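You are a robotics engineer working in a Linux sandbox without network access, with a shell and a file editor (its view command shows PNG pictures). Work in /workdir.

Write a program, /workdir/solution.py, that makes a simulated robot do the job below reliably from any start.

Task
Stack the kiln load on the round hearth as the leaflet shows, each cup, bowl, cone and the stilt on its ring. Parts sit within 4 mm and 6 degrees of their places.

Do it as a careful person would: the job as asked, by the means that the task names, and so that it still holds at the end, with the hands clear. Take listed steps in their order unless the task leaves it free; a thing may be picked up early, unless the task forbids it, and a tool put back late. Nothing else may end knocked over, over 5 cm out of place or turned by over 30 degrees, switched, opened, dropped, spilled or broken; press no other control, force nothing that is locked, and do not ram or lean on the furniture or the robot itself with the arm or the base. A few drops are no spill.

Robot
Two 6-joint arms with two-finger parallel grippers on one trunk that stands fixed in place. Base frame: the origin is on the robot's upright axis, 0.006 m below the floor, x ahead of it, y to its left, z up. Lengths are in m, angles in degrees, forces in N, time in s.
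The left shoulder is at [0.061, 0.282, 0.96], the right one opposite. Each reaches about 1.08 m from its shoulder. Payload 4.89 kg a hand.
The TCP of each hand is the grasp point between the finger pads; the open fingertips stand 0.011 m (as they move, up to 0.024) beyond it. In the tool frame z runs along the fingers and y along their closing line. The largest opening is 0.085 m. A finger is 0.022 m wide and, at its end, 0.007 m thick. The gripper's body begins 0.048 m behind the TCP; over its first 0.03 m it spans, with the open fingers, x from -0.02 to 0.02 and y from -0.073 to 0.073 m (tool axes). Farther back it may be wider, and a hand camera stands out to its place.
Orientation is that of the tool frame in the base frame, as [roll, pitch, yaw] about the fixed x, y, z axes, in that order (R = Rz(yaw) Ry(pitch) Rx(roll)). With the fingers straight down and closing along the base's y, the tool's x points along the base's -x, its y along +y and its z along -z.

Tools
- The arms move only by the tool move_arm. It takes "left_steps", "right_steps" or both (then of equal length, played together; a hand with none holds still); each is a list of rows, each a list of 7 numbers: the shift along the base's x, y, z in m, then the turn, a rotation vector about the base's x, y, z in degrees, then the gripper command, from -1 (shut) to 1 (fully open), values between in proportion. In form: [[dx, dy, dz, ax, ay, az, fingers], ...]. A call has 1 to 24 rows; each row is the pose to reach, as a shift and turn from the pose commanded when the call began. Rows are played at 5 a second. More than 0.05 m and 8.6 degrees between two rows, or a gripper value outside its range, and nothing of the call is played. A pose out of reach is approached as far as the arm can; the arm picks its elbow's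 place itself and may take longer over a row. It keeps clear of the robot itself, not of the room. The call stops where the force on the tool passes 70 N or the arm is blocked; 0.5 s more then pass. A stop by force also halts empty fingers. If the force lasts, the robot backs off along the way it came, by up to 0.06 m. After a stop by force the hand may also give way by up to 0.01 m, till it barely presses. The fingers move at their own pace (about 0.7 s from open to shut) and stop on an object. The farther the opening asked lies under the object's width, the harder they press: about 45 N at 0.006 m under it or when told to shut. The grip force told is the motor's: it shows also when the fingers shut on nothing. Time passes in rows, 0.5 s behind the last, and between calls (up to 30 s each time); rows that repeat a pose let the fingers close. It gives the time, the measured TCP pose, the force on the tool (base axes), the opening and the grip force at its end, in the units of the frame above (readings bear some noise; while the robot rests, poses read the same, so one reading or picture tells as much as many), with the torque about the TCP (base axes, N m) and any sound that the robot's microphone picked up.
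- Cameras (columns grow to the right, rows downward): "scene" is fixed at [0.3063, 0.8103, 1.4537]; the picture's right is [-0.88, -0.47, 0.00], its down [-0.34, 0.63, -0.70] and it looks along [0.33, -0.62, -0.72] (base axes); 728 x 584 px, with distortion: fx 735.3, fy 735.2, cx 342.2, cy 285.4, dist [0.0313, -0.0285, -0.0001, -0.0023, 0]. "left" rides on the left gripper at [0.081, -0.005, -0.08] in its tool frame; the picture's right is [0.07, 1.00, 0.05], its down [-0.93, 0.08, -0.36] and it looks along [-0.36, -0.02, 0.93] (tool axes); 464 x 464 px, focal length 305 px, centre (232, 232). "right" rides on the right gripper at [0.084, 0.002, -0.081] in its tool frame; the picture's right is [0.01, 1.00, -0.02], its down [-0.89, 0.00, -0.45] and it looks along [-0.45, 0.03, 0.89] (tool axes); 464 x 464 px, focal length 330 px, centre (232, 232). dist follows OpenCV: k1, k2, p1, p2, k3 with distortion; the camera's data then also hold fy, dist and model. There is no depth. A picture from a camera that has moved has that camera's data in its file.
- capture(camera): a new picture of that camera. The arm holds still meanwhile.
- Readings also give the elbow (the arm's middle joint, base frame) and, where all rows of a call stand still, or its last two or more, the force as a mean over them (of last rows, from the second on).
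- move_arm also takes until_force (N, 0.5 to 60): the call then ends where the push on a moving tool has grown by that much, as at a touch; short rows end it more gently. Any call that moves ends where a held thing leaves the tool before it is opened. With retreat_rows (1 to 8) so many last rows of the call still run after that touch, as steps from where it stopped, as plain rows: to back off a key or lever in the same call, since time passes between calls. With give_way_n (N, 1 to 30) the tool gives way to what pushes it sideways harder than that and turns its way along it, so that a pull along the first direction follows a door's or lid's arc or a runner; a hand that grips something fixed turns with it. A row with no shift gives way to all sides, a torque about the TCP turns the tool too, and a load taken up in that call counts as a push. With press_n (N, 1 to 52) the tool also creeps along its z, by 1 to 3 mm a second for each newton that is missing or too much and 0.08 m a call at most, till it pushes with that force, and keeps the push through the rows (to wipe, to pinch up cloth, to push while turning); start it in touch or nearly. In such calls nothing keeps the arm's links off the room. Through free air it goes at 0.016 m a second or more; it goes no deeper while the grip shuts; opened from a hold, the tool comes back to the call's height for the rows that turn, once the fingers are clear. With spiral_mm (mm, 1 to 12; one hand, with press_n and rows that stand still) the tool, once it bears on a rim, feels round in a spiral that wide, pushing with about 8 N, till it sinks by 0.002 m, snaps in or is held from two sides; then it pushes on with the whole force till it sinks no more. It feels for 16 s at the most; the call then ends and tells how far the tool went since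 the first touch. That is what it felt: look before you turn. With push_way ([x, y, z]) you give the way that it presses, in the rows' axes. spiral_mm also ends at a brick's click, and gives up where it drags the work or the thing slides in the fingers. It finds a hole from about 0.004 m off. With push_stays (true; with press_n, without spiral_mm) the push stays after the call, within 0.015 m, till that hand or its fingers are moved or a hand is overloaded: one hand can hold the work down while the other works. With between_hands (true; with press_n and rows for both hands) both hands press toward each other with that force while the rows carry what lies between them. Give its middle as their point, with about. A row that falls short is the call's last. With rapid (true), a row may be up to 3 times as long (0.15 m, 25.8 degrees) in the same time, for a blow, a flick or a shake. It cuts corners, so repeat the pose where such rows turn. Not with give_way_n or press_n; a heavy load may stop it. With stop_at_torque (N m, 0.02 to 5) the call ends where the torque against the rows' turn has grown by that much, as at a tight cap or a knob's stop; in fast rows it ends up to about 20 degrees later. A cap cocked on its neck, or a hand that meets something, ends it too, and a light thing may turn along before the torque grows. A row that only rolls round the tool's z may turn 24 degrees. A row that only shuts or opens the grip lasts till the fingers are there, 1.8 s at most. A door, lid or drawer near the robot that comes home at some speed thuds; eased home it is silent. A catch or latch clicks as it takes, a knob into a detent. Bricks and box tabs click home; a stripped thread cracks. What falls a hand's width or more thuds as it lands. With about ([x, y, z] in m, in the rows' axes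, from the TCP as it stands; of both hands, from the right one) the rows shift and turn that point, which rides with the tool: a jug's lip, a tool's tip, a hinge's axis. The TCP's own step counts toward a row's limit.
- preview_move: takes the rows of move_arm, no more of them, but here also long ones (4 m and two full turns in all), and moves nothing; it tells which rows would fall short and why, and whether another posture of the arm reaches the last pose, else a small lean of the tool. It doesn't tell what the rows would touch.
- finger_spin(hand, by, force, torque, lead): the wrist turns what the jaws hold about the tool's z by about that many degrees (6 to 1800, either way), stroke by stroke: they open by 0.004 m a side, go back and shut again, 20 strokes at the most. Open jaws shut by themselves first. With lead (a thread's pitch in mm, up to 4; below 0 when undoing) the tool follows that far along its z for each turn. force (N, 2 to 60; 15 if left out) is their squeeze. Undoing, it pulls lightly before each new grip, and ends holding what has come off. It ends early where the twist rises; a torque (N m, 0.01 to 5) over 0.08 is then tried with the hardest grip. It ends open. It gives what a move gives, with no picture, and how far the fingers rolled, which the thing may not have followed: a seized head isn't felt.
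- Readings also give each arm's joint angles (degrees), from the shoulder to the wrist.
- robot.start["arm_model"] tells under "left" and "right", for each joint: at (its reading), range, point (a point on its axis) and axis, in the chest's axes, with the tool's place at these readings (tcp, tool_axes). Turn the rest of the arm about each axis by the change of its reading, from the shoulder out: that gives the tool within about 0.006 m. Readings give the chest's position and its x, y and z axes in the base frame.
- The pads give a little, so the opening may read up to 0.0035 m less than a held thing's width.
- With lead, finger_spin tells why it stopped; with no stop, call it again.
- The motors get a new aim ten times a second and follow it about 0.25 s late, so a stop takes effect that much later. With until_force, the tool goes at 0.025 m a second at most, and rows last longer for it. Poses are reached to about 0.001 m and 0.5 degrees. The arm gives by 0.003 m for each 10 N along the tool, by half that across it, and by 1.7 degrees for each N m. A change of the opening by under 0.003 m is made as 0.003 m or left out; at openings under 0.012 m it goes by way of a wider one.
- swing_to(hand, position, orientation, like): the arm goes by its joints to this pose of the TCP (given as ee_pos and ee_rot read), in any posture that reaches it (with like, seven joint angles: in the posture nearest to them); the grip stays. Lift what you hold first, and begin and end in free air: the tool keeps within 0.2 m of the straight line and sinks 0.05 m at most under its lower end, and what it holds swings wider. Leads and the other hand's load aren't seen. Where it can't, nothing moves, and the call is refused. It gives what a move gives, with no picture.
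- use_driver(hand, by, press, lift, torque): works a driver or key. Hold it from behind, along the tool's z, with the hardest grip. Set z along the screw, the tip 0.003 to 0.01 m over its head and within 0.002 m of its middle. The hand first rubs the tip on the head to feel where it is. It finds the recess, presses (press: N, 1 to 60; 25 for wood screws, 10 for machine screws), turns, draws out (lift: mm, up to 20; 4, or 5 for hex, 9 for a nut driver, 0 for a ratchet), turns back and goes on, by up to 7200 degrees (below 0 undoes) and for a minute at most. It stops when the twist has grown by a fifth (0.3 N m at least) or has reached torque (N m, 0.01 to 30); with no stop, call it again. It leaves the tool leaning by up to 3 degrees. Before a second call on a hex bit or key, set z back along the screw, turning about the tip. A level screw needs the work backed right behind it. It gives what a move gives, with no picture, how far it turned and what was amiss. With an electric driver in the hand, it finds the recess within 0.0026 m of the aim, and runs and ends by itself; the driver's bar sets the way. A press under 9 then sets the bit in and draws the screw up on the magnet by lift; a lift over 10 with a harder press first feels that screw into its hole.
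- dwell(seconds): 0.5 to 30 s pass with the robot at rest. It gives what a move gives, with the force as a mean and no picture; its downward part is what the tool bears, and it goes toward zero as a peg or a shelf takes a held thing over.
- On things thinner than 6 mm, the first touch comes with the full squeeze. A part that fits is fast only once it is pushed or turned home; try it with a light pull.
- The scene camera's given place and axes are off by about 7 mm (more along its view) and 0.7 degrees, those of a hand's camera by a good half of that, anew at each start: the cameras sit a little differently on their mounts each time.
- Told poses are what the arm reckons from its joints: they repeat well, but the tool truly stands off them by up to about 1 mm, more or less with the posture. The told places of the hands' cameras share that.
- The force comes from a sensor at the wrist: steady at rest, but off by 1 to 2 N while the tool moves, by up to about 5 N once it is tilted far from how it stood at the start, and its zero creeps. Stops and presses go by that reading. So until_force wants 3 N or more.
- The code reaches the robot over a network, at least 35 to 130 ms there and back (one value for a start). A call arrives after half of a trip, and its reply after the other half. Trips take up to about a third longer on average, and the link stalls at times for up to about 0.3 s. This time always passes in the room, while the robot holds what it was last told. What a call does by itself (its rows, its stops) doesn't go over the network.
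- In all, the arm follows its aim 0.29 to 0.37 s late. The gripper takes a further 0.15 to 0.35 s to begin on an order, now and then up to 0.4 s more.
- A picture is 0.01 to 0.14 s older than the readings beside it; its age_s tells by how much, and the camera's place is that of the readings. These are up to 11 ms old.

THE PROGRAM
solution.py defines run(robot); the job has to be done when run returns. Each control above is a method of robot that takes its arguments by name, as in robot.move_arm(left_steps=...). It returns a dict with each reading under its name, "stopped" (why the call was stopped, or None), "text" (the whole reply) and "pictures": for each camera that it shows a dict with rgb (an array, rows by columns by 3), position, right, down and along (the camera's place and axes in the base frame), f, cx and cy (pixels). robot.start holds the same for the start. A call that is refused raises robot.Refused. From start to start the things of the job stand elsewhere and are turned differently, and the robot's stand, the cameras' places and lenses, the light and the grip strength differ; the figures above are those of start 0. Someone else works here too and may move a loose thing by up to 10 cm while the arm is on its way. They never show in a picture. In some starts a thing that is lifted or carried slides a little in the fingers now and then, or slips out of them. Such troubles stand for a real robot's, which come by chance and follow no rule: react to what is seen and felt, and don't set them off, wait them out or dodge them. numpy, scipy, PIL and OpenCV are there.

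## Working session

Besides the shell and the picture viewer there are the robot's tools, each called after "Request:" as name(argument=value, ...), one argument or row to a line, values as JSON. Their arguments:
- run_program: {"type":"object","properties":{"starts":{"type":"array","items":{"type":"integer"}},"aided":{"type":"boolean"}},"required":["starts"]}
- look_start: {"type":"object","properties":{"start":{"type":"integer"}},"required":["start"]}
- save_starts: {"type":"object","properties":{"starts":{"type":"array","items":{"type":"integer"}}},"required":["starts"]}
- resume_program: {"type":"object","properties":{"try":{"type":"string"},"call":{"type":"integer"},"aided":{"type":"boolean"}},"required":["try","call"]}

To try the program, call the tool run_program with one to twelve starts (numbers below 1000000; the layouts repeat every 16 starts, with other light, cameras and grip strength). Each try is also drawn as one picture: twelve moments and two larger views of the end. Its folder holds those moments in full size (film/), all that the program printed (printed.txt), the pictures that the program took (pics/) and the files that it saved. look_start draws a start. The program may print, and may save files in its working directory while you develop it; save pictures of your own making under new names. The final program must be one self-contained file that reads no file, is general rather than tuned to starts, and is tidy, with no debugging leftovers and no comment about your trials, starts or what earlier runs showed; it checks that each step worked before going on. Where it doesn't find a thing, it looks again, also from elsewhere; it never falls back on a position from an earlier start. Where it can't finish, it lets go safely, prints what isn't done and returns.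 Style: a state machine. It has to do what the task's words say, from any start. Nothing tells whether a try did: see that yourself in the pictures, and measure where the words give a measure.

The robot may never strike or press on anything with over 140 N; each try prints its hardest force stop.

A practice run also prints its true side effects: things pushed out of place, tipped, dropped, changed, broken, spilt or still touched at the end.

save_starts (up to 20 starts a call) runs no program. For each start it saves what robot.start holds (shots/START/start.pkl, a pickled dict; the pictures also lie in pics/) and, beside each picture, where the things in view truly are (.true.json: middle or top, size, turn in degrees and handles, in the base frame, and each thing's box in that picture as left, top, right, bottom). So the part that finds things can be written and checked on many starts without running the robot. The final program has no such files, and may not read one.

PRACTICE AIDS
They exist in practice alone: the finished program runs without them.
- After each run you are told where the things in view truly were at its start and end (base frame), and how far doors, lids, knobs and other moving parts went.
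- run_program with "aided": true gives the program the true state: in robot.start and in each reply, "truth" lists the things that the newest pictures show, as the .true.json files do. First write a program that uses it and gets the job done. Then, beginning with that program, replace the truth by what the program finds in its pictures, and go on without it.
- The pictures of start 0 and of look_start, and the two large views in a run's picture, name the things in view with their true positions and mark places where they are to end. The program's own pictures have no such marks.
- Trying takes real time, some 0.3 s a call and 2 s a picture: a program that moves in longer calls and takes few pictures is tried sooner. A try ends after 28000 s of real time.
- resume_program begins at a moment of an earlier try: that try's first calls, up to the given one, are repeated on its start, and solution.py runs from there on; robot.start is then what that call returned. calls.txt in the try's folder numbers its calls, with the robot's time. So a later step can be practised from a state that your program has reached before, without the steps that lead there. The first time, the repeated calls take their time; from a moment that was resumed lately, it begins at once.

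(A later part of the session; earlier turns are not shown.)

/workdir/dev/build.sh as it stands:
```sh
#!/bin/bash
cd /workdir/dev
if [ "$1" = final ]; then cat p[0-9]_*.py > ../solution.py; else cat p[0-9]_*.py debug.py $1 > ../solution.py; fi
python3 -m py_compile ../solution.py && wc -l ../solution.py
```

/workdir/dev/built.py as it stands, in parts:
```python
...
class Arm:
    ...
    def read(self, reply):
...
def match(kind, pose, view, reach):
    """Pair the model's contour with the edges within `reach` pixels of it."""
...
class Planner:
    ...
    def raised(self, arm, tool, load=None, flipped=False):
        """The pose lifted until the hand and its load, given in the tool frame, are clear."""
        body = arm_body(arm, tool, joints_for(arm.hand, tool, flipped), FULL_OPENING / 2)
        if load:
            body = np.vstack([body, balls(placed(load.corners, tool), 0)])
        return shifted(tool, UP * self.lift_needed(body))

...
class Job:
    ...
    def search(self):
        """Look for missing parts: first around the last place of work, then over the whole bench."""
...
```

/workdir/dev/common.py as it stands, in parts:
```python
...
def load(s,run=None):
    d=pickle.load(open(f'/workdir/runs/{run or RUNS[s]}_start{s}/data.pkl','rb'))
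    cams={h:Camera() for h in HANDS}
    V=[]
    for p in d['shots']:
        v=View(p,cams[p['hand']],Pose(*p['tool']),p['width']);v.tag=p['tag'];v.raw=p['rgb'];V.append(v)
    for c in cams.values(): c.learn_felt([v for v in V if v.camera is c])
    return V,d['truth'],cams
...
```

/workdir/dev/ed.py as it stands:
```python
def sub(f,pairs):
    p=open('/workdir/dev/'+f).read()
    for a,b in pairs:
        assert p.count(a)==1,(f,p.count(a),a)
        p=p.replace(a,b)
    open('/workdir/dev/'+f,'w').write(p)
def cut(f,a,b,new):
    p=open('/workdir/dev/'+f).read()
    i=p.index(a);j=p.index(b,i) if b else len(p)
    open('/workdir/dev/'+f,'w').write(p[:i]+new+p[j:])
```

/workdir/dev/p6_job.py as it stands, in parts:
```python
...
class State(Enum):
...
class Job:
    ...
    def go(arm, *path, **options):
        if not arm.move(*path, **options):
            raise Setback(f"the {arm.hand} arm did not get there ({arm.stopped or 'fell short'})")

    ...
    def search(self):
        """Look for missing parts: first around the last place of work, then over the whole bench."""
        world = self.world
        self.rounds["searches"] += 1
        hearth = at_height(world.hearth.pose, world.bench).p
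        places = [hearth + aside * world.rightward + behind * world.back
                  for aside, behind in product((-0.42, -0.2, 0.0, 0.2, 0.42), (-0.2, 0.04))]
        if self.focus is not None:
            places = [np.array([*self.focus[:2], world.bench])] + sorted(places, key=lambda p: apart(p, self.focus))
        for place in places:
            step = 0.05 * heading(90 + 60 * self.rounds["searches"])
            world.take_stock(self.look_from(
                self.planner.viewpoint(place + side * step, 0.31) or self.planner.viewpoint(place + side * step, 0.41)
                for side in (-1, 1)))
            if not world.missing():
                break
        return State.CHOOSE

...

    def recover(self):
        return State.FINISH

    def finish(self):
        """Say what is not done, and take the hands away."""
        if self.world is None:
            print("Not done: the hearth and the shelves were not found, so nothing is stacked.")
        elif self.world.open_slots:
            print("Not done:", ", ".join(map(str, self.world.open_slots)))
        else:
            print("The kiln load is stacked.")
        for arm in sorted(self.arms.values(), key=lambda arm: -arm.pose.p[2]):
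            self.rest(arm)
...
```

View /workdir/runs/008_start0/film.png

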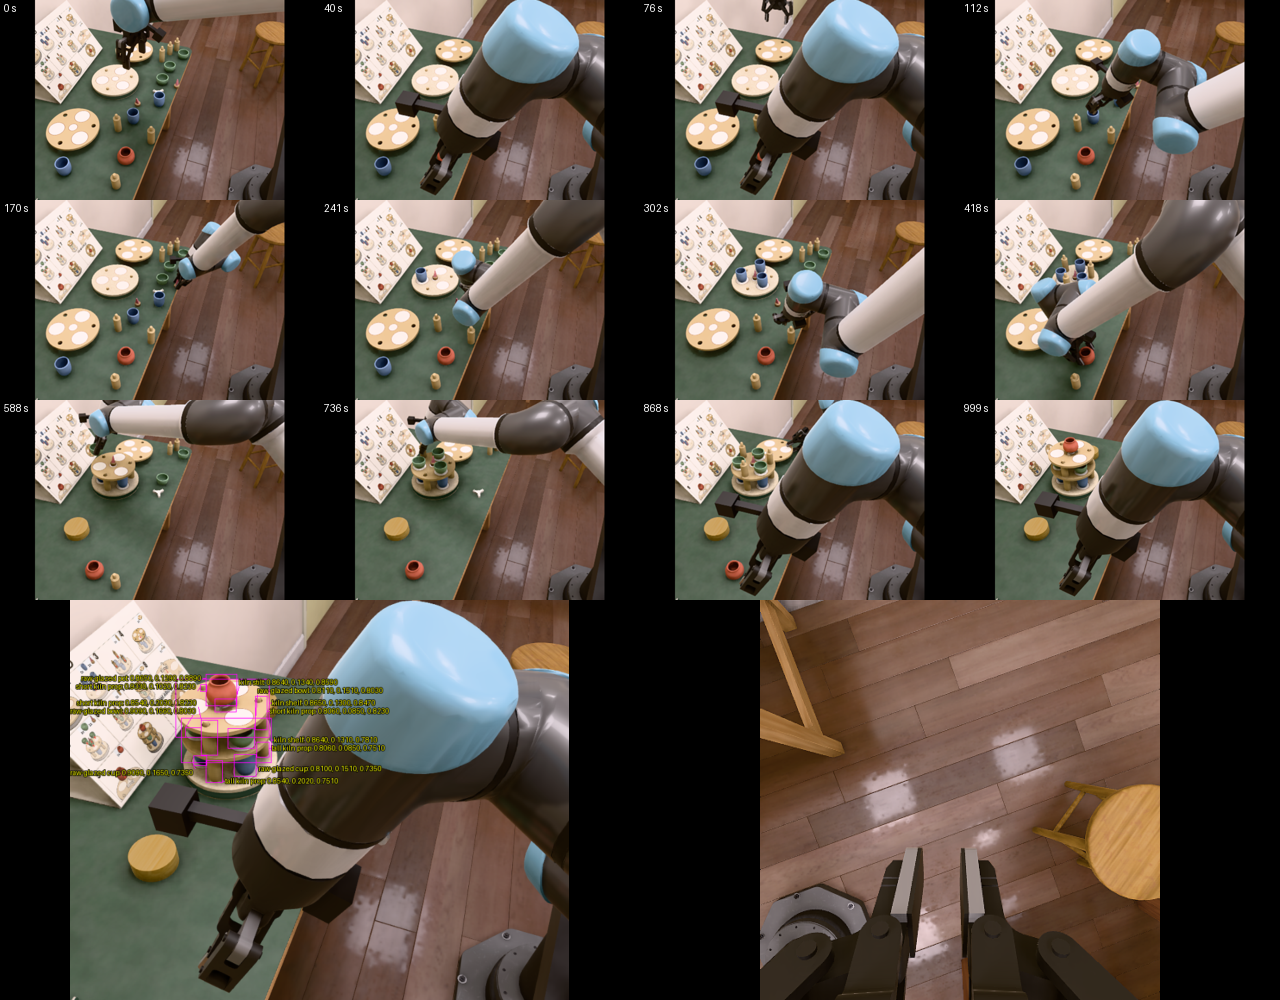

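```bash
cd /workdir/runs/008_start0 && grep -v '   #\|    pic' log.txt | cut -c1-190 | sed -n 1,95p
```

```text
   0.0 FIND_DISCS 
  40.2 SURVEY 
 144.1     look_for newcomers cone [707.4,201.1,677.3] q0.95 d[0.3,-1.7,0.0] yaw84.4
 144.1     look_for newcomers cone [608.4,18.1,677.3] q0.88 d[-0.7,2.0,0.0] yaw-87.4
 144.1     look_for newcomers cup [676.8,284.3,677.3] q0.91 d[0.3,-1.2,0.0] yaw0.0
 144.1     look_for newcomers cup [767.6,575.1,677.3] q0.99 d[-0.4,0.4,0.0] yaw0.0
 144.1     look_for newcomers cup [630.0,152.7,677.3] q0.94 d[-0.0,0.1,0.0] yaw0.0
 144.1     look_for newcomers tall prop [589.2,538.7,677.3] q0.60 d[-0.9,-0.1,0.0] yaw0.0
 144.1     look_for newcomers tall prop [743.9,-198.4,677.3] q0.57 d[0.4,0.9,0.0] yaw0.0
 144.1     look_for newcomers tall prop [707.8,347.2,677.3] q0.97 d[-0.2,-0.9,0.0] yaw0.0
 144.1     look_for newcomers tall prop [751.2,-123.2,677.3] q0.91 d[1.8,0.1,0.0] yaw0.0
 144.1     look_for newcomers tall prop [574.4,339.9,677.3] q0.94 d[-5.1,-3.2,0.0] yaw0.0
 144.1     look_for newcomers bowl [688.4,-76.9,677.3] q0.87 d[0.1,0.2,0.0] yaw0.0
 144.1     look_for newcomers bowl [678.4,23.1,677.3] q0.87 d[0.4,-0.1,0.0] yaw0.0
 144.1     look_for newcomers bowl [670.4,-200.9,677.3] q0.84 d[-0.5,-0.5,0.0] yaw0.0
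 144.1     look_for newcomers short prop [586.0,542.7,677.3] q0.90 d[1.8,-3.6,0.0] yaw0.0
 144.1     look_for newcomers short prop [728.0,-246.1,677.3] q0.90 d[-0.8,-1.3,0.0] yaw0.0
 144.1     look_for newcomers short prop [744.4,-196.9,677.3] q0.89 d[-0.2,-0.8,0.0] yaw0.0
 144.1     look_for newcomers short prop [708.2,346.0,677.3] q0.58 d[-0.7,0.1,0.0] yaw0.0
 144.1     look_for newcomers short prop [575.2,336.8,677.3] q0.63 d[-6.0,-0.3,0.0] yaw0.0
 144.1     look_for newcomers stilt [661.0,96.5,677.3] q0.88 d[0.4,0.3,0.0] yaw4.3
 144.1     look_for newcomers pot [614.8,438.3,677.3] q0.83 d[-1.0,0.5,0.0] yaw0.0
 144.1   world [864.4,129.1,707.2] yaw 97.7 [111.3,99.6,677.3] missing {}
 144.1 CHOOSE 
 144.1   plan cone [607.7,20.1,677.3] tilt 0 -> [864.4,129.1,707.2] lean 25 25 cost 1.1
 144.1 APPROACH cone left slot
 165.8     look_for approach cone [607.1,20.1,677.3] q0.87 d[0.1,0.1,0.0] yaw-1.2
 169.8 GRASP cone left slot
 176.7 SET_DOWN cone left slot
 176.7     fit set_down cone q0.77 [0.9,0.1,0.3] [-0.2  1.5 -0. ]
 176.7     fit drift hearth q0.97 [-0.7,0.3,0.0] [0. 0. 0.]
 183.1    >> stopped in row 16 (left hand): the force on the tool changed by as much as was asked; the commanded pose now lies on the row's line, as far along as the tool got
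 183.1     lowered 1.4
 184.7 CHECK cone left slot
 189.0     look_for check cone [863.7,129.3,707.2] q0.95 d[0.5,-0.9,0.0] yaw-0.1
 189.0     fit drift hearth q0.95 [-0.6,0.1,0.0] [0. 0. 0.]
 189.0   accept cone over the hearth True 0.8mm 0.1deg [864.7,128.4,707.2]
 189.0 CHOOSE 
 189.0   plan cup [677.1,283.1,677.3] tilt 0 -> [910.2,164.4,707.2] lean 25 25 cost 0.0
 189.0 APPROACH cup left slot
 198.7     look_for approach cup [676.9,283.4,677.3] q1.00 d[0.4,0.2,0.0] yaw0.0
 201.9 GRASP cup left slot
 207.7 SET_DOWN cup left slot
 207.7     fit set_down cup q0.82 [-0.4,-0.2,-1.9] [-0.2  0.4 -0. ]
 207.7     fit drift hearth q1.00 [-0.4,0.2,0.0] [0. 0. 0.]
 214.4    >> stopped in row 17 (left hand): the force on the tool changed by as much as was asked; the commanded pose now lies on the row's line, as far along as the tool got
 214.4     lowered 0.0
 216.0 CHECK cup left slot
 219.8     look_for check cup [909.8,164.6,707.2] q0.98 d[-0.3,-0.1,0.0] yaw0.0
 219.8     fit drift hearth q0.99 [-0.4,0.3,0.0] [0. 0. 0.]
 219.8   accept cup over the hearth True 0.4mm 0.0deg [909.9,164.2,707.2]
 219.8 CHOOSE 
 219.8   plan cup [629.7,152.5,677.3] tilt 0 -> [872.1,71.7,707.2] lean 25 25 cost 0.0
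 219.8 APPROACH cup left slot
 235.1     look_for approach cup [629.6,152.5,677.3] q1.00 d[-0.2,0.2,0.0] yaw0.0
 238.3 GRASP cup left slot
 244.8 SET_DOWN cup left slot
 244.8     fit set_down cup q0.71 [0.1,0.5,-0.5] [ 0.5 -0.1  0. ]
 244.8     fit drift hearth q0.97 [-0.7,0.1,0.0] [0. 0. 0.]
 251.5    >> stopped in row 17 (left hand): the force on the tool changed by as much as was asked; the commanded pose now lies on the row's line, as far along as the tool got
 251.5     lowered -0.1
 253.1 CHECK cup left slot
 257.0     look_for check cup [871.5,71.9,707.2] q0.94 d[-0.4,-0.0,0.0] yaw0.0
 257.0     fit drift hearth q0.98 [-0.8,0.1,0.0] [0. 0. 0.]
 257.0   accept cup over the hearth True 0.3mm 0.0deg [871.8,71.7,707.2]
 257.0 CHOOSE 
 257.0   plan cup [767.2,575.4,677.3] tilt 0 -> [810.9,151.0,707.2] lean 15 15 cost 0.1
 257.0 APPROACH cup left slot
 267.8     look_for approach cup [767.0,575.8,677.3] q1.00 d[-0.0,0.4,0.0] yaw0.0
 271.0 GRASP cup left slot
 278.2 SET_DOWN cup left slot
 278.2     fit set_down cup q0.90 [0.7,-0.9,-1.0] [-0.4 -0.3 -0. ]
 278.2     fit drift hearth q1.00 [-0.7,0.2,0.0] [0. 0. 0.]
 284.7    >> stopped in row 17 (left hand): the force on the tool changed by as much as was asked; the commanded pose now lies on the row's line, as far along as the tool got
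 284.7     lowered 0.6
 286.4 CHECK cup left slot
 290.0     look_for check cup [810.2,151.3,707.2] q0.98 d[-0.3,-0.8,0.0] yaw0.0
 290.0     fit drift hearth q0.98 [-0.6,0.4,0.0] [0. 0. 0.]
 290.0   accept cup over the hearth True 1.1mm 0.0deg [810.5,150.0,707.2]
 290.0 CHOOSE 
 290.0   plan tall prop [569.3,336.7,677.3] tilt 0 -> [932.3,101.2,707.2] lean 25 25 cost 0.1
 290.0 APPROACH tall prop left slot
 303.8     look_for approach tall prop [568.9,336.7,677.3] q0.96 d[0.1,0.1,0.0] yaw0.0
 308.0 GRASP tall prop left slot
 316.0 SET_DOWN tall prop left slot
 316.0     fit set_down tall prop q0.70 [-0.0,0.0,0.5] [-0.2 -0.1  0. ]
 316.0     fit drift hearth q0.98 [-0.2,0.2,0.0] [0. 0. 0.]
 325.0    >> stopped in row 20 (left hand): the force on the tool changed by as much as was asked; the commanded pose now lies on the row's line, as far along as the tool got
 325.0     lowered -0.3
 326.9 CHECK tall prop left slot
 331.3     look_for check tall prop [932.1,101.4,707.2] q0.83 d[0.6,0.2,0.0] yaw0.0
 331.3     fit drift hearth q0.98 [-0.3,0.1,0.0] [0. 0. 0.]
 331.3   accept tall prop over the hearth True 0.8mm 0.0deg [933.1,101.6,707.2]
 331.3 CHOOSE 
 331.3   plan tall prop [707.6,346.4,677.3] tilt 0 -> [854.6,201.9,707.2] lean 25 25 cost 0.1
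```

```bash
cd /workdir && cat > dev/summ.py <<'E'
import sys,re,glob
def summ(d,full):
    L=open(d+'/log.txt').read().split('\n');rows=[];cur=None
    for l in L:
        t,s=l[:6],l[7:].strip()
        if s.startswith('plan'):
            m=re.match(r'plan (.*?) \[.*tilt (\d+).*lean (\d+) (\d+) cost (.*)',s);cur=[t,m[1],'L'+m[3],'c'+m[5]]+(['!tilt'+m[2]] if int(m[2])>5 else []);rows.append(cur)
        elif s.startswith('world'): rows.append([t,s]+(['!'] if '{}' not in s else []))
        elif s.startswith(('SEARCH','RECOVER','Traceback')): cur=[t,'!'+s[:9]];rows.append(cur)
        elif s.startswith('>>') and 'as much as was asked' not in s:
            if cur is None: cur=[t];rows.append(cur)
            cur.append('!'+s[3:110])
        elif cur is None: continue
        elif s.startswith(('APPROACH ','APPROACH_SHELF')): cur.append(s.split()[-2][0]+('' if s.endswith('slot') else ' PARK'))
        elif s.startswith('look_for'):
            m=re.search(r'q([\d.]+) d(\S+)',s);who=s.split()[1]
            if who=='inspect_level': cur.append('i'+(m[1][1:] if m else '-'))
            else: cur.append(who[:3]+(':'+s.split()[2] if who in('take_stock','newcomers') else '')+(m[1][1:] if m and m[1]<'1' else '1' if m else '-'))
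        elif s.startswith(('fit set_down','fit see_load')): cur.append('hand'+re.sub(r' +',' ',s[s.index(' q')+2:]))
        elif s.startswith('lowered'): cur.append(('!' if float(s.split()[1])>3 or float(s.split()[1])<-3 else '')+'low'+s.split()[1])
        elif s.startswith('accept'): m=re.search(r'(True|False) (\S+) (\S+)',s);cur.append(('OK ' if m[1]=='True' else '!NO ')+m[2]+' '+m[3])
    print('==',d,len(rows),'rows')
    for r in rows:
        s=' '.join(r)
        if full or '!' in s or 'OK' not in s and 'PARK' not in s and 'world' not in s: print(s[:420])
full='-a' in sys.argv
for a in sys.argv[1:]:
    if a!='-a':
        for d in sorted(glob.glob('/workdir/runs/'+a+('' if 'start' in a else '_*'))): summ(d,full)
E
python3 dev/summ.py -a 008 | tail -18; awk '/GRASP_SHELF/{c++} c==1' runs/008_start0/log.txt | awk '/CHOOSE/{exit} 1' | cut -c1-170
```

```text
 189.0 cup L25 c0.0 l app1 hand0.82 [-0.4,-0.2,-1.9] [-0.2 0.4 -0. ] low0.0 che.98 OK 0.4mm 0.0deg
 219.8 cup L25 c0.0 l app1 hand0.71 [0.1,0.5,-0.5] [ 0.5 -0.1 0. ] low-0.1 che.94 OK 0.3mm 0.0deg
 257.0 cup L15 c0.1 l app1 hand0.90 [0.7,-0.9,-1.0] [-0.4 -0.3 -0. ] low0.6 che.98 OK 1.1mm 0.0deg
 290.0 tall prop L25 c0.1 l app.96 hand0.70 [-0.0,0.0,0.5] [-0.2 -0.1 0. ] low-0.3 che.83 OK 0.8mm 0.0deg
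 331.3 tall prop L25 c0.1 l app.90 hand0.55 [0.1,-0.1,1.3] [0. 0. 0.] low2.3 che.89 OK 0.7mm 0.0deg
 366.3 tall prop L25 c0.1 l app.88 hand0.90 [-0.1,-0.4,0.0] [-0.4 0. 0. ] low0.1 che.91 OK 0.6mm 0.0deg
 401.7 pot L25 c0.0 l PARK app.86 hand0.74 [0.3,-0.0,-1.1] [ 0. -0.6 0. ] low0.4 che.81
 433.4 shelf L68 c2.6 i.91 i.99 i.82 i.83 i.84 i.87 i.88 l new:stilt.66 new:stilt.64 app1 low2.5 OK 0.7mm 0.4deg
 518.4 cone L35 c1.8 l app.93 hand0.85 [-0.3,-0.6,0.9] [-0.5 0.2 -0. ] low-1.1 che.92 OK 1.2mm 2.1deg
 567.6 bowl L25 c0.1 l app.83 hand0.90 [-0.1,-0.1,-0.6] [ 0.3 -0.4 0. ] low-1.0 che.81 OK 1.0mm 0.0deg
 600.2 bowl L25 c0.1 l app.84 hand0.93 [-0.0,0.0,-0.6] [0.4 0.1 0. ] low-1.2 che.81 OK 1.0mm 0.0deg
 637.4 bowl L25 c0.1 r app.78 hand0.61 [-0.6,-0.1,-0.7] [-0.2 1.5 0. ] low-0.6 che.89 OK 1.3mm 0.0deg
 683.1 short prop L25 c0.4 l app.89 hand0.82 [0.1,0.0,0.3] [-0.1 0.2 -0. ] low-1.4 che.88 OK 1.0mm 0.0deg
 742.0 short prop L25 c0.4 l app.89 hand0.61 [-0.2,0.1,0.9] [ 0.2 0.3 -0. ] low-1.4 che.82 OK 0.8mm 0.0deg
 784.6 short prop L25 c0.3 r app.95 hand0.85 [0.0,0.1,0.6] [-0.3 0. -0. ] low-0.9 che.94 OK 0.3mm 0.0deg
 825.7 shelf L68 c1.1 i.93 i.88 i.88 i.94 i- i- i.87 r app.99 low-0.1 OK 0.7mm 0.2deg
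 904.8 stilt L25 c1.2 l app.89 hand0.92 [-0.1,0.8,-3.9] [-0.4 -0.1 -0. ] low-0.6 che.78 OK 0.7mm 0.2deg
 951.0 pot L15 c0.4 l app.80 hand0.49 [0.1,0.0,1.2] [-0.9 2. -0. ] low0.1 che.73 OK 1.1mm 0.0deg
 461.4 GRASP_SHELF shelf left slot
 464.2       #228 move_arm l 8  [659.8,439.6,1049.5] F [-0.5, -0.7, -2.6] w 0.0848 0.0
 469.1       #229 swing_to l 0  [659.9,440.0,1050.2] F [3.1, -1.6, -4.1] w 0.0848 0.0
 471.8       #230 move_arm l 9  [712.1,426.3,810.8] F [3.1, -1.3, -4.3] w 0.0379 0.0
 477.4       #231 move_arm l 24 8 [738.9,430.2,724.1] F [2.5, -1.5, -4.7] w 0.0379 0.0
 479.0       #232 move_arm l 4 8 [745.7,431.5,721.5] F [2.5, -1.6, -4.6] w 0.0379 0.1
 480.8       #233 move_arm l 2  [746.4,431.4,723.6] F [2.8, -1.0, -0.3] w 0.0173 45.2
 485.1       #234 move_arm l 17  [743.4,430.6,854.1] F [4.3, -1.3, -11.6] w 0.01 45.0
 489.4       #235 move_arm l 16  [772.5,111.3,859.9] F [4.9, -1.1, -11.7] w 0.01 45.0
 489.4 LAY_SHELF shelf left slot
 495.0       #236 move_arm r 24  [836.5,110.3,976.7] F [1.2, -1.9, 0.7] w 0.0852 0.1
 496.1       #237 move_arm r 1  [836.8,110.1,976.5] F [1.9, -2.0, 0.6] w 0.0852 0.1
 496.1     pic 60 #238
 496.1     fit see_shelf shelf q0.99 [0.0,-0.0,0.0] [ 0. -0.  0.] [868.1,128.3,864.6] tilt 0.8 yaw 97.6
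 499.1       #239 move_arm l 10  [769.9,111.6,804.6] F [4.7, -1.0, -11.1] w 0.01 44.9
 499.1     pic 61 #240
 499.1     fit see_shelf shelf q1.00 [-0.0,-0.0,0.0] [0. 0. 0.] [865.1,128.5,810.5] tilt 0.2 yaw 97.6
 500.9       #241 move_arm l 4 8 [768.8,111.9,802.2] F [5.2, -1.2, -11.3] w 0.01 45.3
 506.9       #242 move_arm l 24 4 [769.6,111.5,781.0] F [4.9, -1.2, -7.9] w 0.01 45.1
 506.9    >> stopped in row 24 (left hand): the force on the tool changed by as much as was asked; the commanded pose now lies on the row's line, as far along as the tool
 506.9     lowered 2.5
 508.5       #243 move_arm l 2  [769.6,111.5,781.0] F [4.5, -1.0, -5.4] w 0.0163 0.0
 508.5 CHECK_SHELF shelf left slot
 511.6       #244 move_arm l 11  [734.1,104.3,780.8] F [5.3, -1.3, -5.7] w 0.0163 0.0
 511.6     pic 62 #245
 511.6     fit see_shelf shelf q0.99 [-0.0,-0.0,-0.0] [ 0.  0. -0.] [864.8,129.5,787.4] tilt 0.1 yaw 98.1
 511.6   accept shelf over the hearth True 0.7mm 0.4deg [864.8,129.6,787.4]
 517.4       #246 move_arm r 24  [469.9,-639.6,1080.3] F [1.1, -1.0, 0.5] w 0.0852 0.0
 518.4       #247 move_arm r 1  [470.0,-639.6,1080.2] F [1.4, -1.0, 0.6] w 0.0852 0.0
```

```bash
cd /workdir/dev && python3 - <<'E'
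from ed import *
sub('p6_job.py',[
('''    def recover(self):
        return State.FINISH
''','''    def recover(self):
        """After a setback, free the hand and look at the bench again."""
        if self.world is None:
            return State.FIND_DISCS
        arm = self.arm
        self.focus = arm.pose.p
        if self.load and arm.width > self.load.kind.width - 0.0045:
            return State.FINISH
        self.load = None
        self.go(arm, self.planner.raised(arm, arm.pose, flipped=arm.flipped), pace=0.3)
        return State.SEARCH
'''),
('''        """Look for missing parts: first around the last place of work, then over the whole bench."""
''','''        """Look for missing parts: first around the last place of work, then over the whole bench."""
'''),
('for place in places:\n','for place in places[:2]:\n'),
])
E
./build.sh
```

```text
1893 ../solution.py
```

Request:
run_program(
  starts=[1,2,3,4,5,6,7,8],
  aided=true,
)

```text
start 1: the program ran to its end; ended at 1053 s after 471 calls; force stops 0; side effects: none; picture: runs/009_start1/film.png
truly, at the start (base frame, m): witness cone middle [1.013, 0.163, 0.783], turned -87.0 degrees; raw-glazed cup middle [0.612, 0.5, 0.79], turned -150.0 degrees; tall kiln prop middle [0.732, -0.377, 0.808], turned 139.0 degrees; raw-glazed cup middle [0.767, 0.525, 0.79], turned 119.0 degrees; tall kiln prop middle [0.616, 0.396, 0.808], turned -162.0 degrees; raw-glazed cup middle [0.811, -0.378, 0.79], turned 173.0 degrees; tall kiln prop middle [0.551, 0.339, 0.808], turned -90.0 degrees; kiln shelf middle [0.829, 0.341, 0.802], turned -96.0 degrees; witness cone middle [0.666, -0.329, 0.783], turned 7.0 degrees; raw-glazed bowl middle [0.587, 0.146, 0.778], turned -62.0 degrees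; short kiln prop middle [0.672, -0.384, 0.801], turned 155.0 degrees; raw-glazed bowl middle [0.665, 0.064, 0.778], turned 27.0 degrees; short kiln prop middle [0.658, 0.246, 0.801], turned 168.0 degrees; raw-glazed bowl middle [0.654, -0.22, 0.778], turned -90.0 degrees; short kiln prop middle [0.584, 0.228, 0.801], turned -124.0 degrees; kiln shelf middle [0.948, -0.237, 0.802], turned -60.0 degrees
truly, at the end (base frame, m): witness cone middle [0.874, 0.063, 0.906], turned -75.0 degrees; raw-glazed cup middle [0.889, 0.12, 0.824], turned 180.0 degrees; tall kiln prop middle [0.945, 0.082, 0.842], turned -108.0 degrees; kiln shelf middle [0.876, 0.064, 0.95], turned -75.0 degrees; short kiln prop middle [0.825, 0.115, 0.924], turned -167.0 degrees; short kiln prop middle [0.856, -0.006, 0.924], turned 153.0 degrees; raw-glazed bowl middle [0.891, 0.117, 0.901], turned -54.0 degrees; short kiln prop middle [0.945, 0.082, 0.924], turned -125.0 degrees; kiln shelf middle [0.875, 0.062, 0.876], turned -75.0 degrees; kiln stilt middle [0.872, 0.067, 0.964], turned 45.0 degrees; raw-glazed pot middle [0.876, 0.065, 0.997], turned 40.0 degrees; mould collar middle [0.628, 0.589, 0.768], turned -87.0 degrees; mould half middle [0.702, 0.755, 0.788], turned -48.0 degrees; nylon spacer middle [0.764, 0.602, 0.765], turned -30.0 degrees; wing nut middle [0.794, 0.654, 0.771], turned -80.0 degrees
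The kiln load is stacked.
calls 471 pics 111 real 716 s

start 2: the program ran to its end; ended at 370 s after 192 calls; force stops 0; side effects: none; picture: runs/009_start2/film.png
truly, at the start (base frame, m): witness cone middle [0.668, -0.237, 0.741], turned -164.0 degrees; raw-glazed cup middle [0.708, 0.242, 0.747], turned 161.0 degrees; tall kiln prop middle [0.758, -0.226, 0.761], turned -168.0 degrees; raw-glazed cup middle [0.797, 0.335, 0.747], turned 176.0 degrees; tall kiln prop middle [0.667, -0.135, 0.761], turned -163.0 degrees; raw-glazed cup middle [0.722, -0.033, 0.747], turned 7.0 degrees; tall kiln prop middle [0.743, -0.386, 0.761], turned 163.0 degrees; kiln shelf middle [0.91, 0.148, 0.759], turned -124.0 degrees; witness cone middle [0.768, 0.284, 0.741], turned 131.0 degrees; raw-glazed bowl middle [0.749, 0.091, 0.737], turned 26.0 degrees; short kiln prop middle [0.675, -0.062, 0.755], turned -26.0 degrees; raw-glazed bowl middle [0.739, -0.16, 0.737], turned -146.0 degrees; short kiln prop middle [0.73, -0.282, 0.755], turned 49.0 degrees; raw-glazed bowl middle [0.663, -0.353, 0.737], turned -73.0 degrees; short kiln prop middle [0.688, 0.086, 0.755], turned -94.0 degrees; kiln shelf middle [0.933, -0.27, 0.759], turned -81.0 degrees
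truly, at the end (base frame, m): witness cone middle [0.923, -0.063, 0.767], turned -122.0 degrees; raw-glazed cup middle [0.67, 0.245, 0.74], turned -111.0 degrees; tall kiln prop middle [0.758, -0.226, 0.761], turned -168.0 degrees; raw-glazed cup middle [0.922, -0.114, 0.772], turned 170.0 degrees; tall kiln prop middle [0.667, -0.135, 0.761], turned -163.0 degrees; raw-glazed cup middle [0.964, -0.038, 0.772], turned 8.0 degrees; tall kiln prop middle [0.743, -0.386, 0.761], turned 163.0 degrees; kiln shelf middle [0.91, 0.148, 0.759], turned -124.0 degrees; witness cone middle [0.768, 0.284, 0.741], turned 131.0 degrees; raw-glazed bowl middle [0.749, 0.091, 0.737], turned 26.0 degrees; short kiln prop middle [0.675, -0.062, 0.755], turned -26.0 degrees; raw-glazed bowl middle [0.739, -0.16, 0.737], turned -146.0 degrees; short kiln prop middle [0.73, -0.282, 0.755], turned 49.0 degrees; raw-glazed bowl middle [0.663, -0.353, 0.737], turned -73.0 degrees; short kiln prop middle [0.688, 0.086, 0.755], turned -94.0 degrees; kiln shelf middle [0.933, -0.27, 0.759], turned -81.0 degrees
GRASP: the right arm did not get there (stopped in row 8 (right hand): the held thing left the tool; the commanded pose is now the measured one)
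Not done: cup over the hearth, tall prop over the hearth, tall prop over the hearth, tall prop over the hearth, shelf over the hearth, cone over the lower shelf, bowl over the lower shelf, bowl over the lower shelf, bowl over the lower shelf, short prop over the lower shelf, short prop over the lower shelf, short prop over the lower shelf, shelf over the lower shelf, stilt over the upper shelf, pot over the upper shelf
calls 192 pics 52 real 261 s

start 3: the program ran to its end; ended at 638 s after 316 calls; force stops 0; side effects: kiln cup0 is still touched; picture: runs/009_start3/film.png
truly, at the start (base frame, m): witness cone middle [0.787, -0.041, 0.72], turned -131.0 degrees; raw-glazed cup middle [0.65, -0.449, 0.726], turned 68.0 degrees; tall kiln prop middle [0.735, -0.474, 0.742], turned -123.0 degrees; raw-glazed cup middle [0.977, 0.131, 0.726], turned 174.0 degrees; tall kiln prop middle [0.663, -0.355, 0.742], turned 79.0 degrees; raw-glazed cup middle [0.746, 0.116, 0.726], turned 106.0 degrees; tall kiln prop middle [0.739, -0.383, 0.742], turned -119.0 degrees; kiln shelf middle [0.945, -0.021, 0.736], turned -110.0 degrees; witness cone middle [0.821, 0.046, 0.72], turned -103.0 degrees; raw-glazed bowl middle [0.711, -0.082, 0.715], turned 135.0 degrees; short kiln prop middle [0.751, -0.146, 0.735], turned 50.0 degrees; raw-glazed bowl middle [0.747, 0.035, 0.715], turned -9.0 degrees; short kiln prop middle [0.799, -0.556, 0.735], turned -31.0 degrees; raw-glazed bowl middle [0.677, -0.517, 0.715], turned -134.0 degrees; short kiln prop middle [0.807, 0.148, 0.735], turned 161.0 degrees; kiln shelf middle [0.897, -0.454, 0.736], turned -76.0 degrees
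truly, at the end (base frame, m): witness cone middle [0.875, -0.227, 0.75], turned -105.0 degrees; raw-glazed cup middle [0.474, -0.641, 1.046], turned -11.0 degrees; tall kiln prop middle [0.735, -0.474, 0.742], turned -123.0 degrees; raw-glazed cup middle [0.977, 0.131, 0.726], turned 174.0 degrees; tall kiln prop middle [0.663, -0.355, 0.742], turned 79.0 degrees; raw-glazed cup middle [0.907, -0.246, 0.755], turned 84.0 degrees; tall kiln prop middle [0.739, -0.383, 0.742], turned -119.0 degrees; kiln shelf middle [0.945, -0.021, 0.736], turned -110.0 degrees; witness cone middle [0.72, -0.129, 0.72], turned -105.0 degrees; raw-glazed bowl middle [0.711, -0.082, 0.715], turned 135.0 degrees; short kiln prop middle [0.751, -0.146, 0.735], turned 50.0 degrees; raw-glazed bowl middle [0.747, 0.035, 0.715], turned -9.0 degrees; short kiln prop middle [0.799, -0.556, 0.735], turned -31.0 degrees; raw-glazed bowl middle [0.677, -0.517, 0.715], turned -134.0 degrees; short kiln prop middle [0.807, 0.148, 0.735], turned 161.0 degrees; kiln shelf middle [0.897, -0.454, 0.736], turned -76.0 degrees
APPROACH: the right arm did not get there (stopped in row 16 (right hand): the force on the tool changed by as much as was asked; the commanded pose now lies on the row's line, as far along as the tool got)
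APPROACH: the right arm did not get there (stopped in row 22 (right hand): the force on the tool changed by as much as was asked; the commanded pose now lies on the row's line, as far along as the tool got)
APPROACH: the right arm did not get there (stopped in row 21 (right hand): the force on the tool changed by as much as was asked; the commanded pose now lies on the row's line, as far along as the tool got)
SET_DOWN: the right arm did not get there (fell short)
Not done: cup over the hearth, cup over the hearth, cup over the hearth, tall prop over the hearth, tall prop over the hearth, tall prop over the hearth, shelf over the hearth, cone over the lower shelf, bowl over the lower shelf, bowl over the lower shelf, bowl over the lower shelf, short prop over the lower shelf, short prop over the lower shelf, short prop over the lower shelf, shelf over the lower shelf, stilt over the upper shelf, pot over the upper shelf
FINISH: the right arm did not get there (fell short)
calls 316 pics 88 real 429 s

start 4: the program ran to its end; ended at 970 s after 439 calls; force stops 0; side effects: none; picture: runs/009_start4/film.png
truly, at the start (base frame, m): witness cone middle [0.705, -0.445, 0.823], turned -36.0 degrees; raw-glazed cup middle [0.619, -0.461, 0.83], turned -24.0 degrees; tall kiln prop middle [0.986, 0.219, 0.847], turned 82.0 degrees; raw-glazed cup middle [0.676, 0.039, 0.83], turned -74.0 degrees; tall kiln prop middle [0.707, -0.266, 0.847], turned 30.0 degrees; raw-glazed cup middle [0.697, -0.622, 0.83], turned 41.0 degrees; tall kiln prop middle [0.735, 0.093, 0.847], turned -110.0 degrees; kiln shelf middle [0.944, 0.029, 0.843], turned -134.0 degrees; witness cone middle [0.653, -0.092, 0.823], turned 180.0 degrees; raw-glazed bowl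 middle [0.602, -0.349, 0.818], turned -18.0 degrees; short kiln prop middle [0.572, -0.621, 0.839], turned -112.0 degrees; raw-glazed bowl middle [0.709, -0.148, 0.818], turned 167.0 degrees; short kiln prop middle [0.69, 0.219, 0.839], turned 159.0 degrees; raw-glazed bowl middle [0.756, 0.198, 0.818], turned 130.0 degrees; short kiln prop middle [0.588, -0.549, 0.839], turned 32.0 degrees; kiln shelf middle [0.842, -0.545, 0.843], turned -81.0 degrees
truly, at the end (base frame, m): raw-glazed cup middle [0.816, -0.219, 0.861], turned 6.0 degrees; tall kiln prop middle [0.82, -0.154, 0.878], turned 65.0 degrees; raw-glazed cup middle [0.886, -0.153, 0.861], turned -90.0 degrees; kiln shelf middle [0.87, -0.207, 0.909], turned 163.0 degrees; short kiln prop middle [0.821, -0.154, 0.953], turned -69.0 degrees; raw-glazed bowl middle [0.886, -0.153, 0.932], turned 177.0 degrees; short kiln prop middle [0.94, -0.19, 0.953], turned 127.0 degrees; raw-glazed bowl middle [0.815, -0.22, 0.932], turned 113.0 degrees; short kiln prop middle [0.85, -0.276, 0.953], turned 60.0 degrees; kiln shelf middle [0.871, -0.206, 0.977], turned -77.0 degrees; kiln stilt middle [0.875, -0.206, 0.99], turned -77.0 degrees; raw-glazed pot middle [0.871, -0.207, 1.021], turned -10.0 degrees; mould foot middle [0.803, 0.526, 0.815], turned -131.0 degrees
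The kiln load is stacked.
calls 439 pics 103 real 649 s

start 5: the program ran to its end; ended at 1534 s after 728 calls; force stops 0; side effects: none; picture: runs/009_start5/film.png
truly, at the start (base frame, m): witness cone middle [0.672, 0.245, 0.712], turned 49.0 degrees; raw-glazed cup middle [0.675, 0.331, 0.718], turned -53.0 degrees; tall kiln prop middle [0.632, 0.368, 0.733], turned -135.0 degrees; raw-glazed cup middle [0.739, 0.247, 0.718], turned 22.0 degrees; tall kiln prop middle [0.773, 0.157, 0.733], turned 2.0 degrees; raw-glazed cup middle [0.764, -0.077, 0.718], turned -122.0 degrees; tall kiln prop middle [0.735, 0.373, 0.733], turned 106.0 degrees; kiln shelf middle [0.87, 0.397, 0.73], turned -99.0 degrees; witness cone middle [0.822, -0.115, 0.712], turned -160.0 degrees; raw-glazed bowl middle [0.779, 0.001, 0.707], turned 18.0 degrees; short kiln prop middle [0.874, -0.194, 0.726], turned 81.0 degrees; raw-glazed bowl middle [0.711, 0.47, 0.707], turned 127.0 degrees; short kiln prop middle [0.829, -0.226, 0.726], turned -163.0 degrees; raw-glazed bowl middle [0.766, -0.199, 0.707], turned 107.0 degrees; short kiln prop middle [0.837, -0.036, 0.726], turned 105.0 degrees; kiln shelf middle [1.012, -0.052, 0.73], turned -52.0 degrees
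truly, at the end (base frame, m): witness cone middle [0.672, 0.245, 0.712], turned 49.0 degrees; raw-glazed cup middle [0.87, 0.199, 0.746], turned -129.0 degrees; tall kiln prop middle [0.632, 0.368, 0.733], turned -135.0 degrees; raw-glazed cup middle [0.964, 0.216, 0.746], turned 24.0 degrees; tall kiln prop middle [0.773, 0.157, 0.733], turned 2.0 degrees; raw-glazed cup middle [0.942, 0.129, 0.746], turned -92.0 degrees; tall kiln prop middle [0.735, 0.373, 0.733], turned 106.0 degrees; kiln shelf middle [0.87, 0.397, 0.73], turned -99.0 degrees; witness cone middle [0.929, 0.18, 0.74], turned -109.0 degrees; raw-glazed bowl middle [0.779, 0.001, 0.707], turned 18.0 degrees; short kiln prop middle [0.874, -0.194, 0.726], turned 81.0 degrees; raw-glazed bowl middle [0.711, 0.47, 0.707], turned 127.0 degrees; short kiln prop middle [0.829, -0.226, 0.726], turned -163.0 degrees; raw-glazed bowl middle [0.766, -0.199, 0.707], turned 107.0 degrees; short kiln prop middle [0.837, -0.036, 0.726], turned 105.0 degrees; kiln shelf middle [1.012, -0.052, 0.73], turned -52.0 degrees
ROACH: the left arm did not get there (stopped in row 18 (left hand): the force on the tool changed by as much as was asked; the commanded pose now lies on the row's line, as far along as the tool got)
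APPROACH: the left arm did not get there (stopped in row 21 (left hand): the force on the tool changed by as much as was asked; the commanded pose now lies on the row's line, as far along as the tool got)
APPROACH: the left arm did not get there (stopped in row 20 (left hand): the force on the tool changed by as much as was asked; the commanded pose now lies on the row's line, as far along as the tool got)
APPROACH: the left arm did not get there (stopped in row 17 (left hand): the force on the tool changed by as much as was asked; the commanded pose now lies on the row's line, as far along as the tool got)
APPROACH: the left arm did not get there (stopped in row 17 (left hand): the force on the tool changed by as much as was asked; the commanded pose now lies on the row's line, as far along as the tool got)
APPROACH: the left arm did not get there (stopped in row 19 (left hand): the force on the tool changed by as much as was asked; the commanded pose now lies on the row's line, as far along as the tool got)
APPROACH: the left arm did not get there (stopped in row 16 (left hand): the force on the tool changed by as much as was asked; the commanded pose now lies on the row's line, as far along as the tool got)
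APPROACH: the left arm did not get there (stopped in row 20 (left hand): the force on the tool changed by as much as was asked; the commanded pose now lies on the row's line, as far along as the tool got)
APPROACH: the left arm did not get there (stopped in row 23 (left hand): the force on the tool changed by as much as was asked; the commanded pose now lies on the row's line, as far along as the tool got)
APPROACH: the left arm did not get there (stopped in row 20 (left hand): the force on the tool changed by as much as was asked; the commanded pose now lies on the row's line, as far along as the tool got)
Not done: cup over the hearth, tall prop over the hearth, tall prop over the hearth, tall prop over the hearth, shelf over the hearth, cone over the lower shelf, bowl over the lower shelf, bowl over the lower shelf, bowl over the lower shelf, short prop over the lower shelf, short prop over the lower shelf, short prop over the lower shelf, shelf over the lower shelf, stilt over the upper shelf, pot over the upper shelf
calls 728 pics 181 real 833 s

start 6: the program ran to its end; ended at 1060 s after 468 calls; force stops 0; side effects: none; picture: runs/009_start6/film.png
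truly, at the start (base frame, m): witness cone middle [0.536, -0.422, 0.74], turned -176.0 degrees; raw-glazed cup middle [0.659, 0.059, 0.745], turned 180.0 degrees; tall kiln prop middle [0.598, -0.199, 0.76], turned 32.0 degrees; raw-glazed cup middle [0.74, 0.074, 0.745], turned -136.0 degrees; tall kiln prop middle [0.633, -0.033, 0.76], turned 114.0 degrees; raw-glazed cup middle [0.622, -0.295, 0.745], turned -15.0 degrees; tall kiln prop middle [0.741, 0.143, 0.76], turned 1.0 degrees; kiln shelf middle [0.909, 0.073, 0.758], turned -119.0 degrees; witness cone middle [0.61, -0.515, 0.74], turned -129.0 degrees; raw-glazed bowl middle [0.961, -0.154, 0.736], turned -74.0 degrees; short kiln prop middle [0.796, 0.307, 0.753], turned -111.0 degrees; raw-glazed bowl middle [0.589, -0.459, 0.736], turned 62.0 degrees; short kiln prop middle [0.645, -0.36, 0.753], turned -132.0 degrees; raw-glazed bowl middle [0.662, -0.193, 0.736], turned 160.0 degrees; short kiln prop middle [0.775, 0.238, 0.753], turned -83.0 degrees; kiln shelf middle [0.773, -0.405, 0.758], turned -72.0 degrees
truly, at the end (base frame, m): raw-glazed cup middle [0.839, -0.089, 0.771], turned -142.0 degrees; tall kiln prop middle [0.782, -0.07, 0.785], turned 106.0 degrees; raw-glazed cup middle [0.756, -0.125, 0.771], turned -7.0 degrees; kiln shelf middle [0.809, -0.132, 0.812], turned -97.0 degrees; short kiln prop middle [0.782, -0.071, 0.849], turned -125.0 degrees; raw-glazed bowl middle [0.841, -0.09, 0.831], turned 101.0 degrees; short kiln prop middle [0.874, -0.139, 0.849], turned -109.0 degrees; raw-glazed bowl middle [0.758, -0.125, 0.831], turned 138.0 degrees; short kiln prop middle [0.77, -0.184, 0.849], turned -89.0 degrees; kiln shelf middle [0.809, -0.131, 0.869], turned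 -96.0 degrees; kiln stilt middle [0.813, -0.131, 0.88], turned -96.0 degrees; raw-glazed pot middle [0.809, -0.131, 0.905], turned -63.0 degrees
The kiln load is stacked.
calls 468 pics 112 real 724 s

start 7: the program ran to its end; ended at 627 s after 307 calls; force stops 0; side effects: kiln shelf0 is still touched; picture: runs/009_start7/film.png
truly, at the start (base frame, m): witness cone middle [0.721, -0.024, 0.741], turned 108.0 degrees; raw-glazed cup middle [0.603, 0.215, 0.746], turned -98.0 degrees; tall kiln prop middle [0.61, 0.464, 0.761], turned 85.0 degrees; raw-glazed cup middle [0.551, 0.438, 0.746], turned 77.0 degrees; tall kiln prop middle [0.709, 0.103, 0.761], turned -85.0 degrees; raw-glazed cup middle [0.704, 0.182, 0.746], turned -149.0 degrees; tall kiln prop middle [0.649, 0.439, 0.761], turned 81.0 degrees; kiln shelf middle [0.835, 0.369, 0.759], turned -90.0 degrees; witness cone middle [0.654, -0.119, 0.741], turned -109.0 degrees; raw-glazed bowl middle [0.744, -0.251, 0.736], turned 124.0 degrees; short kiln prop middle [0.816, -0.281, 0.754], turned 178.0 degrees; raw-glazed bowl middle [0.704, -0.12, 0.736], turned -160.0 degrees; short kiln prop middle [0.681, -0.215, 0.754], turned -59.0 degrees; raw-glazed bowl middle [0.605, 0.349, 0.736], turned 135.0 degrees; short kiln prop middle [0.766, -0.306, 0.754], turned 30.0 degrees; kiln shelf middle [0.908, -0.127, 0.759], turned -69.0 degrees
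truly, at the end (base frame, m): witness cone middle [0.721, -0.024, 0.741], turned 108.0 degrees; raw-glazed cup middle [0.874, 0.147, 0.773], turned -107.0 degrees; tall kiln prop middle [0.837, 0.1, 0.787], turned 61.0 degrees; raw-glazed cup middle [0.952, 0.11, 0.773], turned 53.0 degrees; tall kiln prop middle [0.929, 0.164, 0.787], turned -80.0 degrees; raw-glazed cup middle [0.88, 0.06, 0.773], turned -159.0 degrees; tall kiln prop middle [0.938, 0.054, 0.787], turned -49.0 degrees; kiln shelf middle [0.734, 0.459, 1.043], turned -121.0 degrees; witness cone middle [0.902, 0.105, 0.767], turned -28.0 degrees; raw-glazed bowl middle [0.744, -0.251, 0.736], turned 124.0 degrees; short kiln prop middle [0.816, -0.281, 0.754], turned 178.0 degrees; raw-glazed bowl middle [0.704, -0.12, 0.736], turned -160.0 degrees; short kiln prop middle [0.681, -0.215, 0.754], turned -59.0 degrees; raw-glazed bowl middle [0.605, 0.349, 0.736], turned 135.0 degrees; short kiln prop middle [0.766, -0.306, 0.754], turned 30.0 degrees; kiln shelf middle [0.908, -0.127, 0.759], turned -69.0 degrees
LAY_SHELF: the shelf does not go over its pins
Not done: shelf over the hearth, cone over the lower shelf, bowl over the lower shelf, bowl over the lower shelf, bowl over the lower shelf, short prop over the lower shelf, short prop over the lower shelf, short prop over the lower shelf, shelf over the lower shelf, stilt over the upper shelf, pot over the upper shelf
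FINISH: it found no way there; nothing moved
calls 307 pics 71 real 489 s

start 8: the program ran to its end; ended at 360 s after 180 calls; force stops 0; side effects: none; picture: runs/009_start8/film.png
truly, at the start (base frame, m): witness cone middle [0.785, 0.142, 0.736], turned 105.0 degrees; raw-glazed cup middle [0.562, -0.383, 0.741], turned -111.0 degrees; tall kiln prop middle [0.764, -0.008, 0.758], turned -89.0 degrees; raw-glazed cup middle [0.615, -0.271, 0.741], turned -123.0 degrees; tall kiln prop middle [0.872, 0.295, 0.758], turned -17.0 degrees; raw-glazed cup middle [0.622, -0.107, 0.741], turned -88.0 degrees; tall kiln prop middle [0.624, -0.47, 0.758], turned -159.0 degrees; kiln shelf middle [0.909, 0.105, 0.752], turned -136.0 degrees; witness cone middle [0.695, -0.19, 0.736], turned 146.0 degrees; raw-glazed bowl middle [0.733, 0.252, 0.731], turned 16.0 degrees; short kiln prop middle [0.693, 0.141, 0.751], turned -100.0 degrees; raw-glazed bowl middle [0.566, -0.454, 0.731], turned 167.0 degrees; short kiln prop middle [0.656, -0.335, 0.751], turned -84.0 degrees; raw-glazed bowl middle [0.668, 0.067, 0.731], turned -97.0 degrees; short kiln prop middle [0.757, 0.315, 0.751], turned -92.0 degrees; kiln shelf middle [0.821, -0.413, 0.752], turned -91.0 degrees
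truly, at the end (base frame, m): witness cone middle [0.785, 0.142, 0.736], turned 105.0 degrees; raw-glazed cup middle [0.848, -0.214, 0.771], turned -94.0 degrees; tall kiln prop middle [0.764, -0.008, 0.758], turned -89.0 degrees; raw-glazed cup middle [0.602, -0.326, 0.733], turned -40.0 degrees; tall kiln prop middle [0.872, 0.295, 0.758], turned -17.0 degrees; raw-glazed cup middle [0.892, -0.134, 0.771], turned -86.0 degrees; tall kiln prop middle [0.624, -0.47, 0.758], turned -159.0 degrees; kiln shelf middle [0.909, 0.105, 0.752], turned -136.0 degrees; witness cone middle [0.847, -0.163, 0.765], turned -118.0 degrees; raw-glazed bowl middle [0.733, 0.252, 0.731], turned 16.0 degrees; short kiln prop middle [0.693, 0.141, 0.751], turned -100.0 degrees; raw-glazed bowl middle [0.566, -0.454, 0.731], turned 167.0 degrees; short kiln prop middle [0.657, -0.336, 0.751], turned -83.0 degrees; raw-glazed bowl middle [0.668, 0.067, 0.731], turned -97.0 degrees; short kiln prop middle [0.757, 0.315, 0.751], turned -92.0 degrees; kiln shelf middle [0.821, -0.413, 0.752], turned -91.0 degrees
GRASP: the right arm did not get there (stopped in row 8 (right hand): the held thing left the tool; the commanded pose is now the measured one)
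Not done: cup over the hearth, tall prop over the hearth, tall prop over the hearth, tall prop over the hearth, shelf over the hearth, cone over the lower shelf, bowl over the lower shelf, bowl over the lower shelf, bowl over the lower shelf, short prop over the lower shelf, short prop over the lower shelf, short prop over the lower shelf, shelf over the lower shelf, stilt over the upper shelf, pot over the upper shelf
calls 180 pics 50 real 246 s
```

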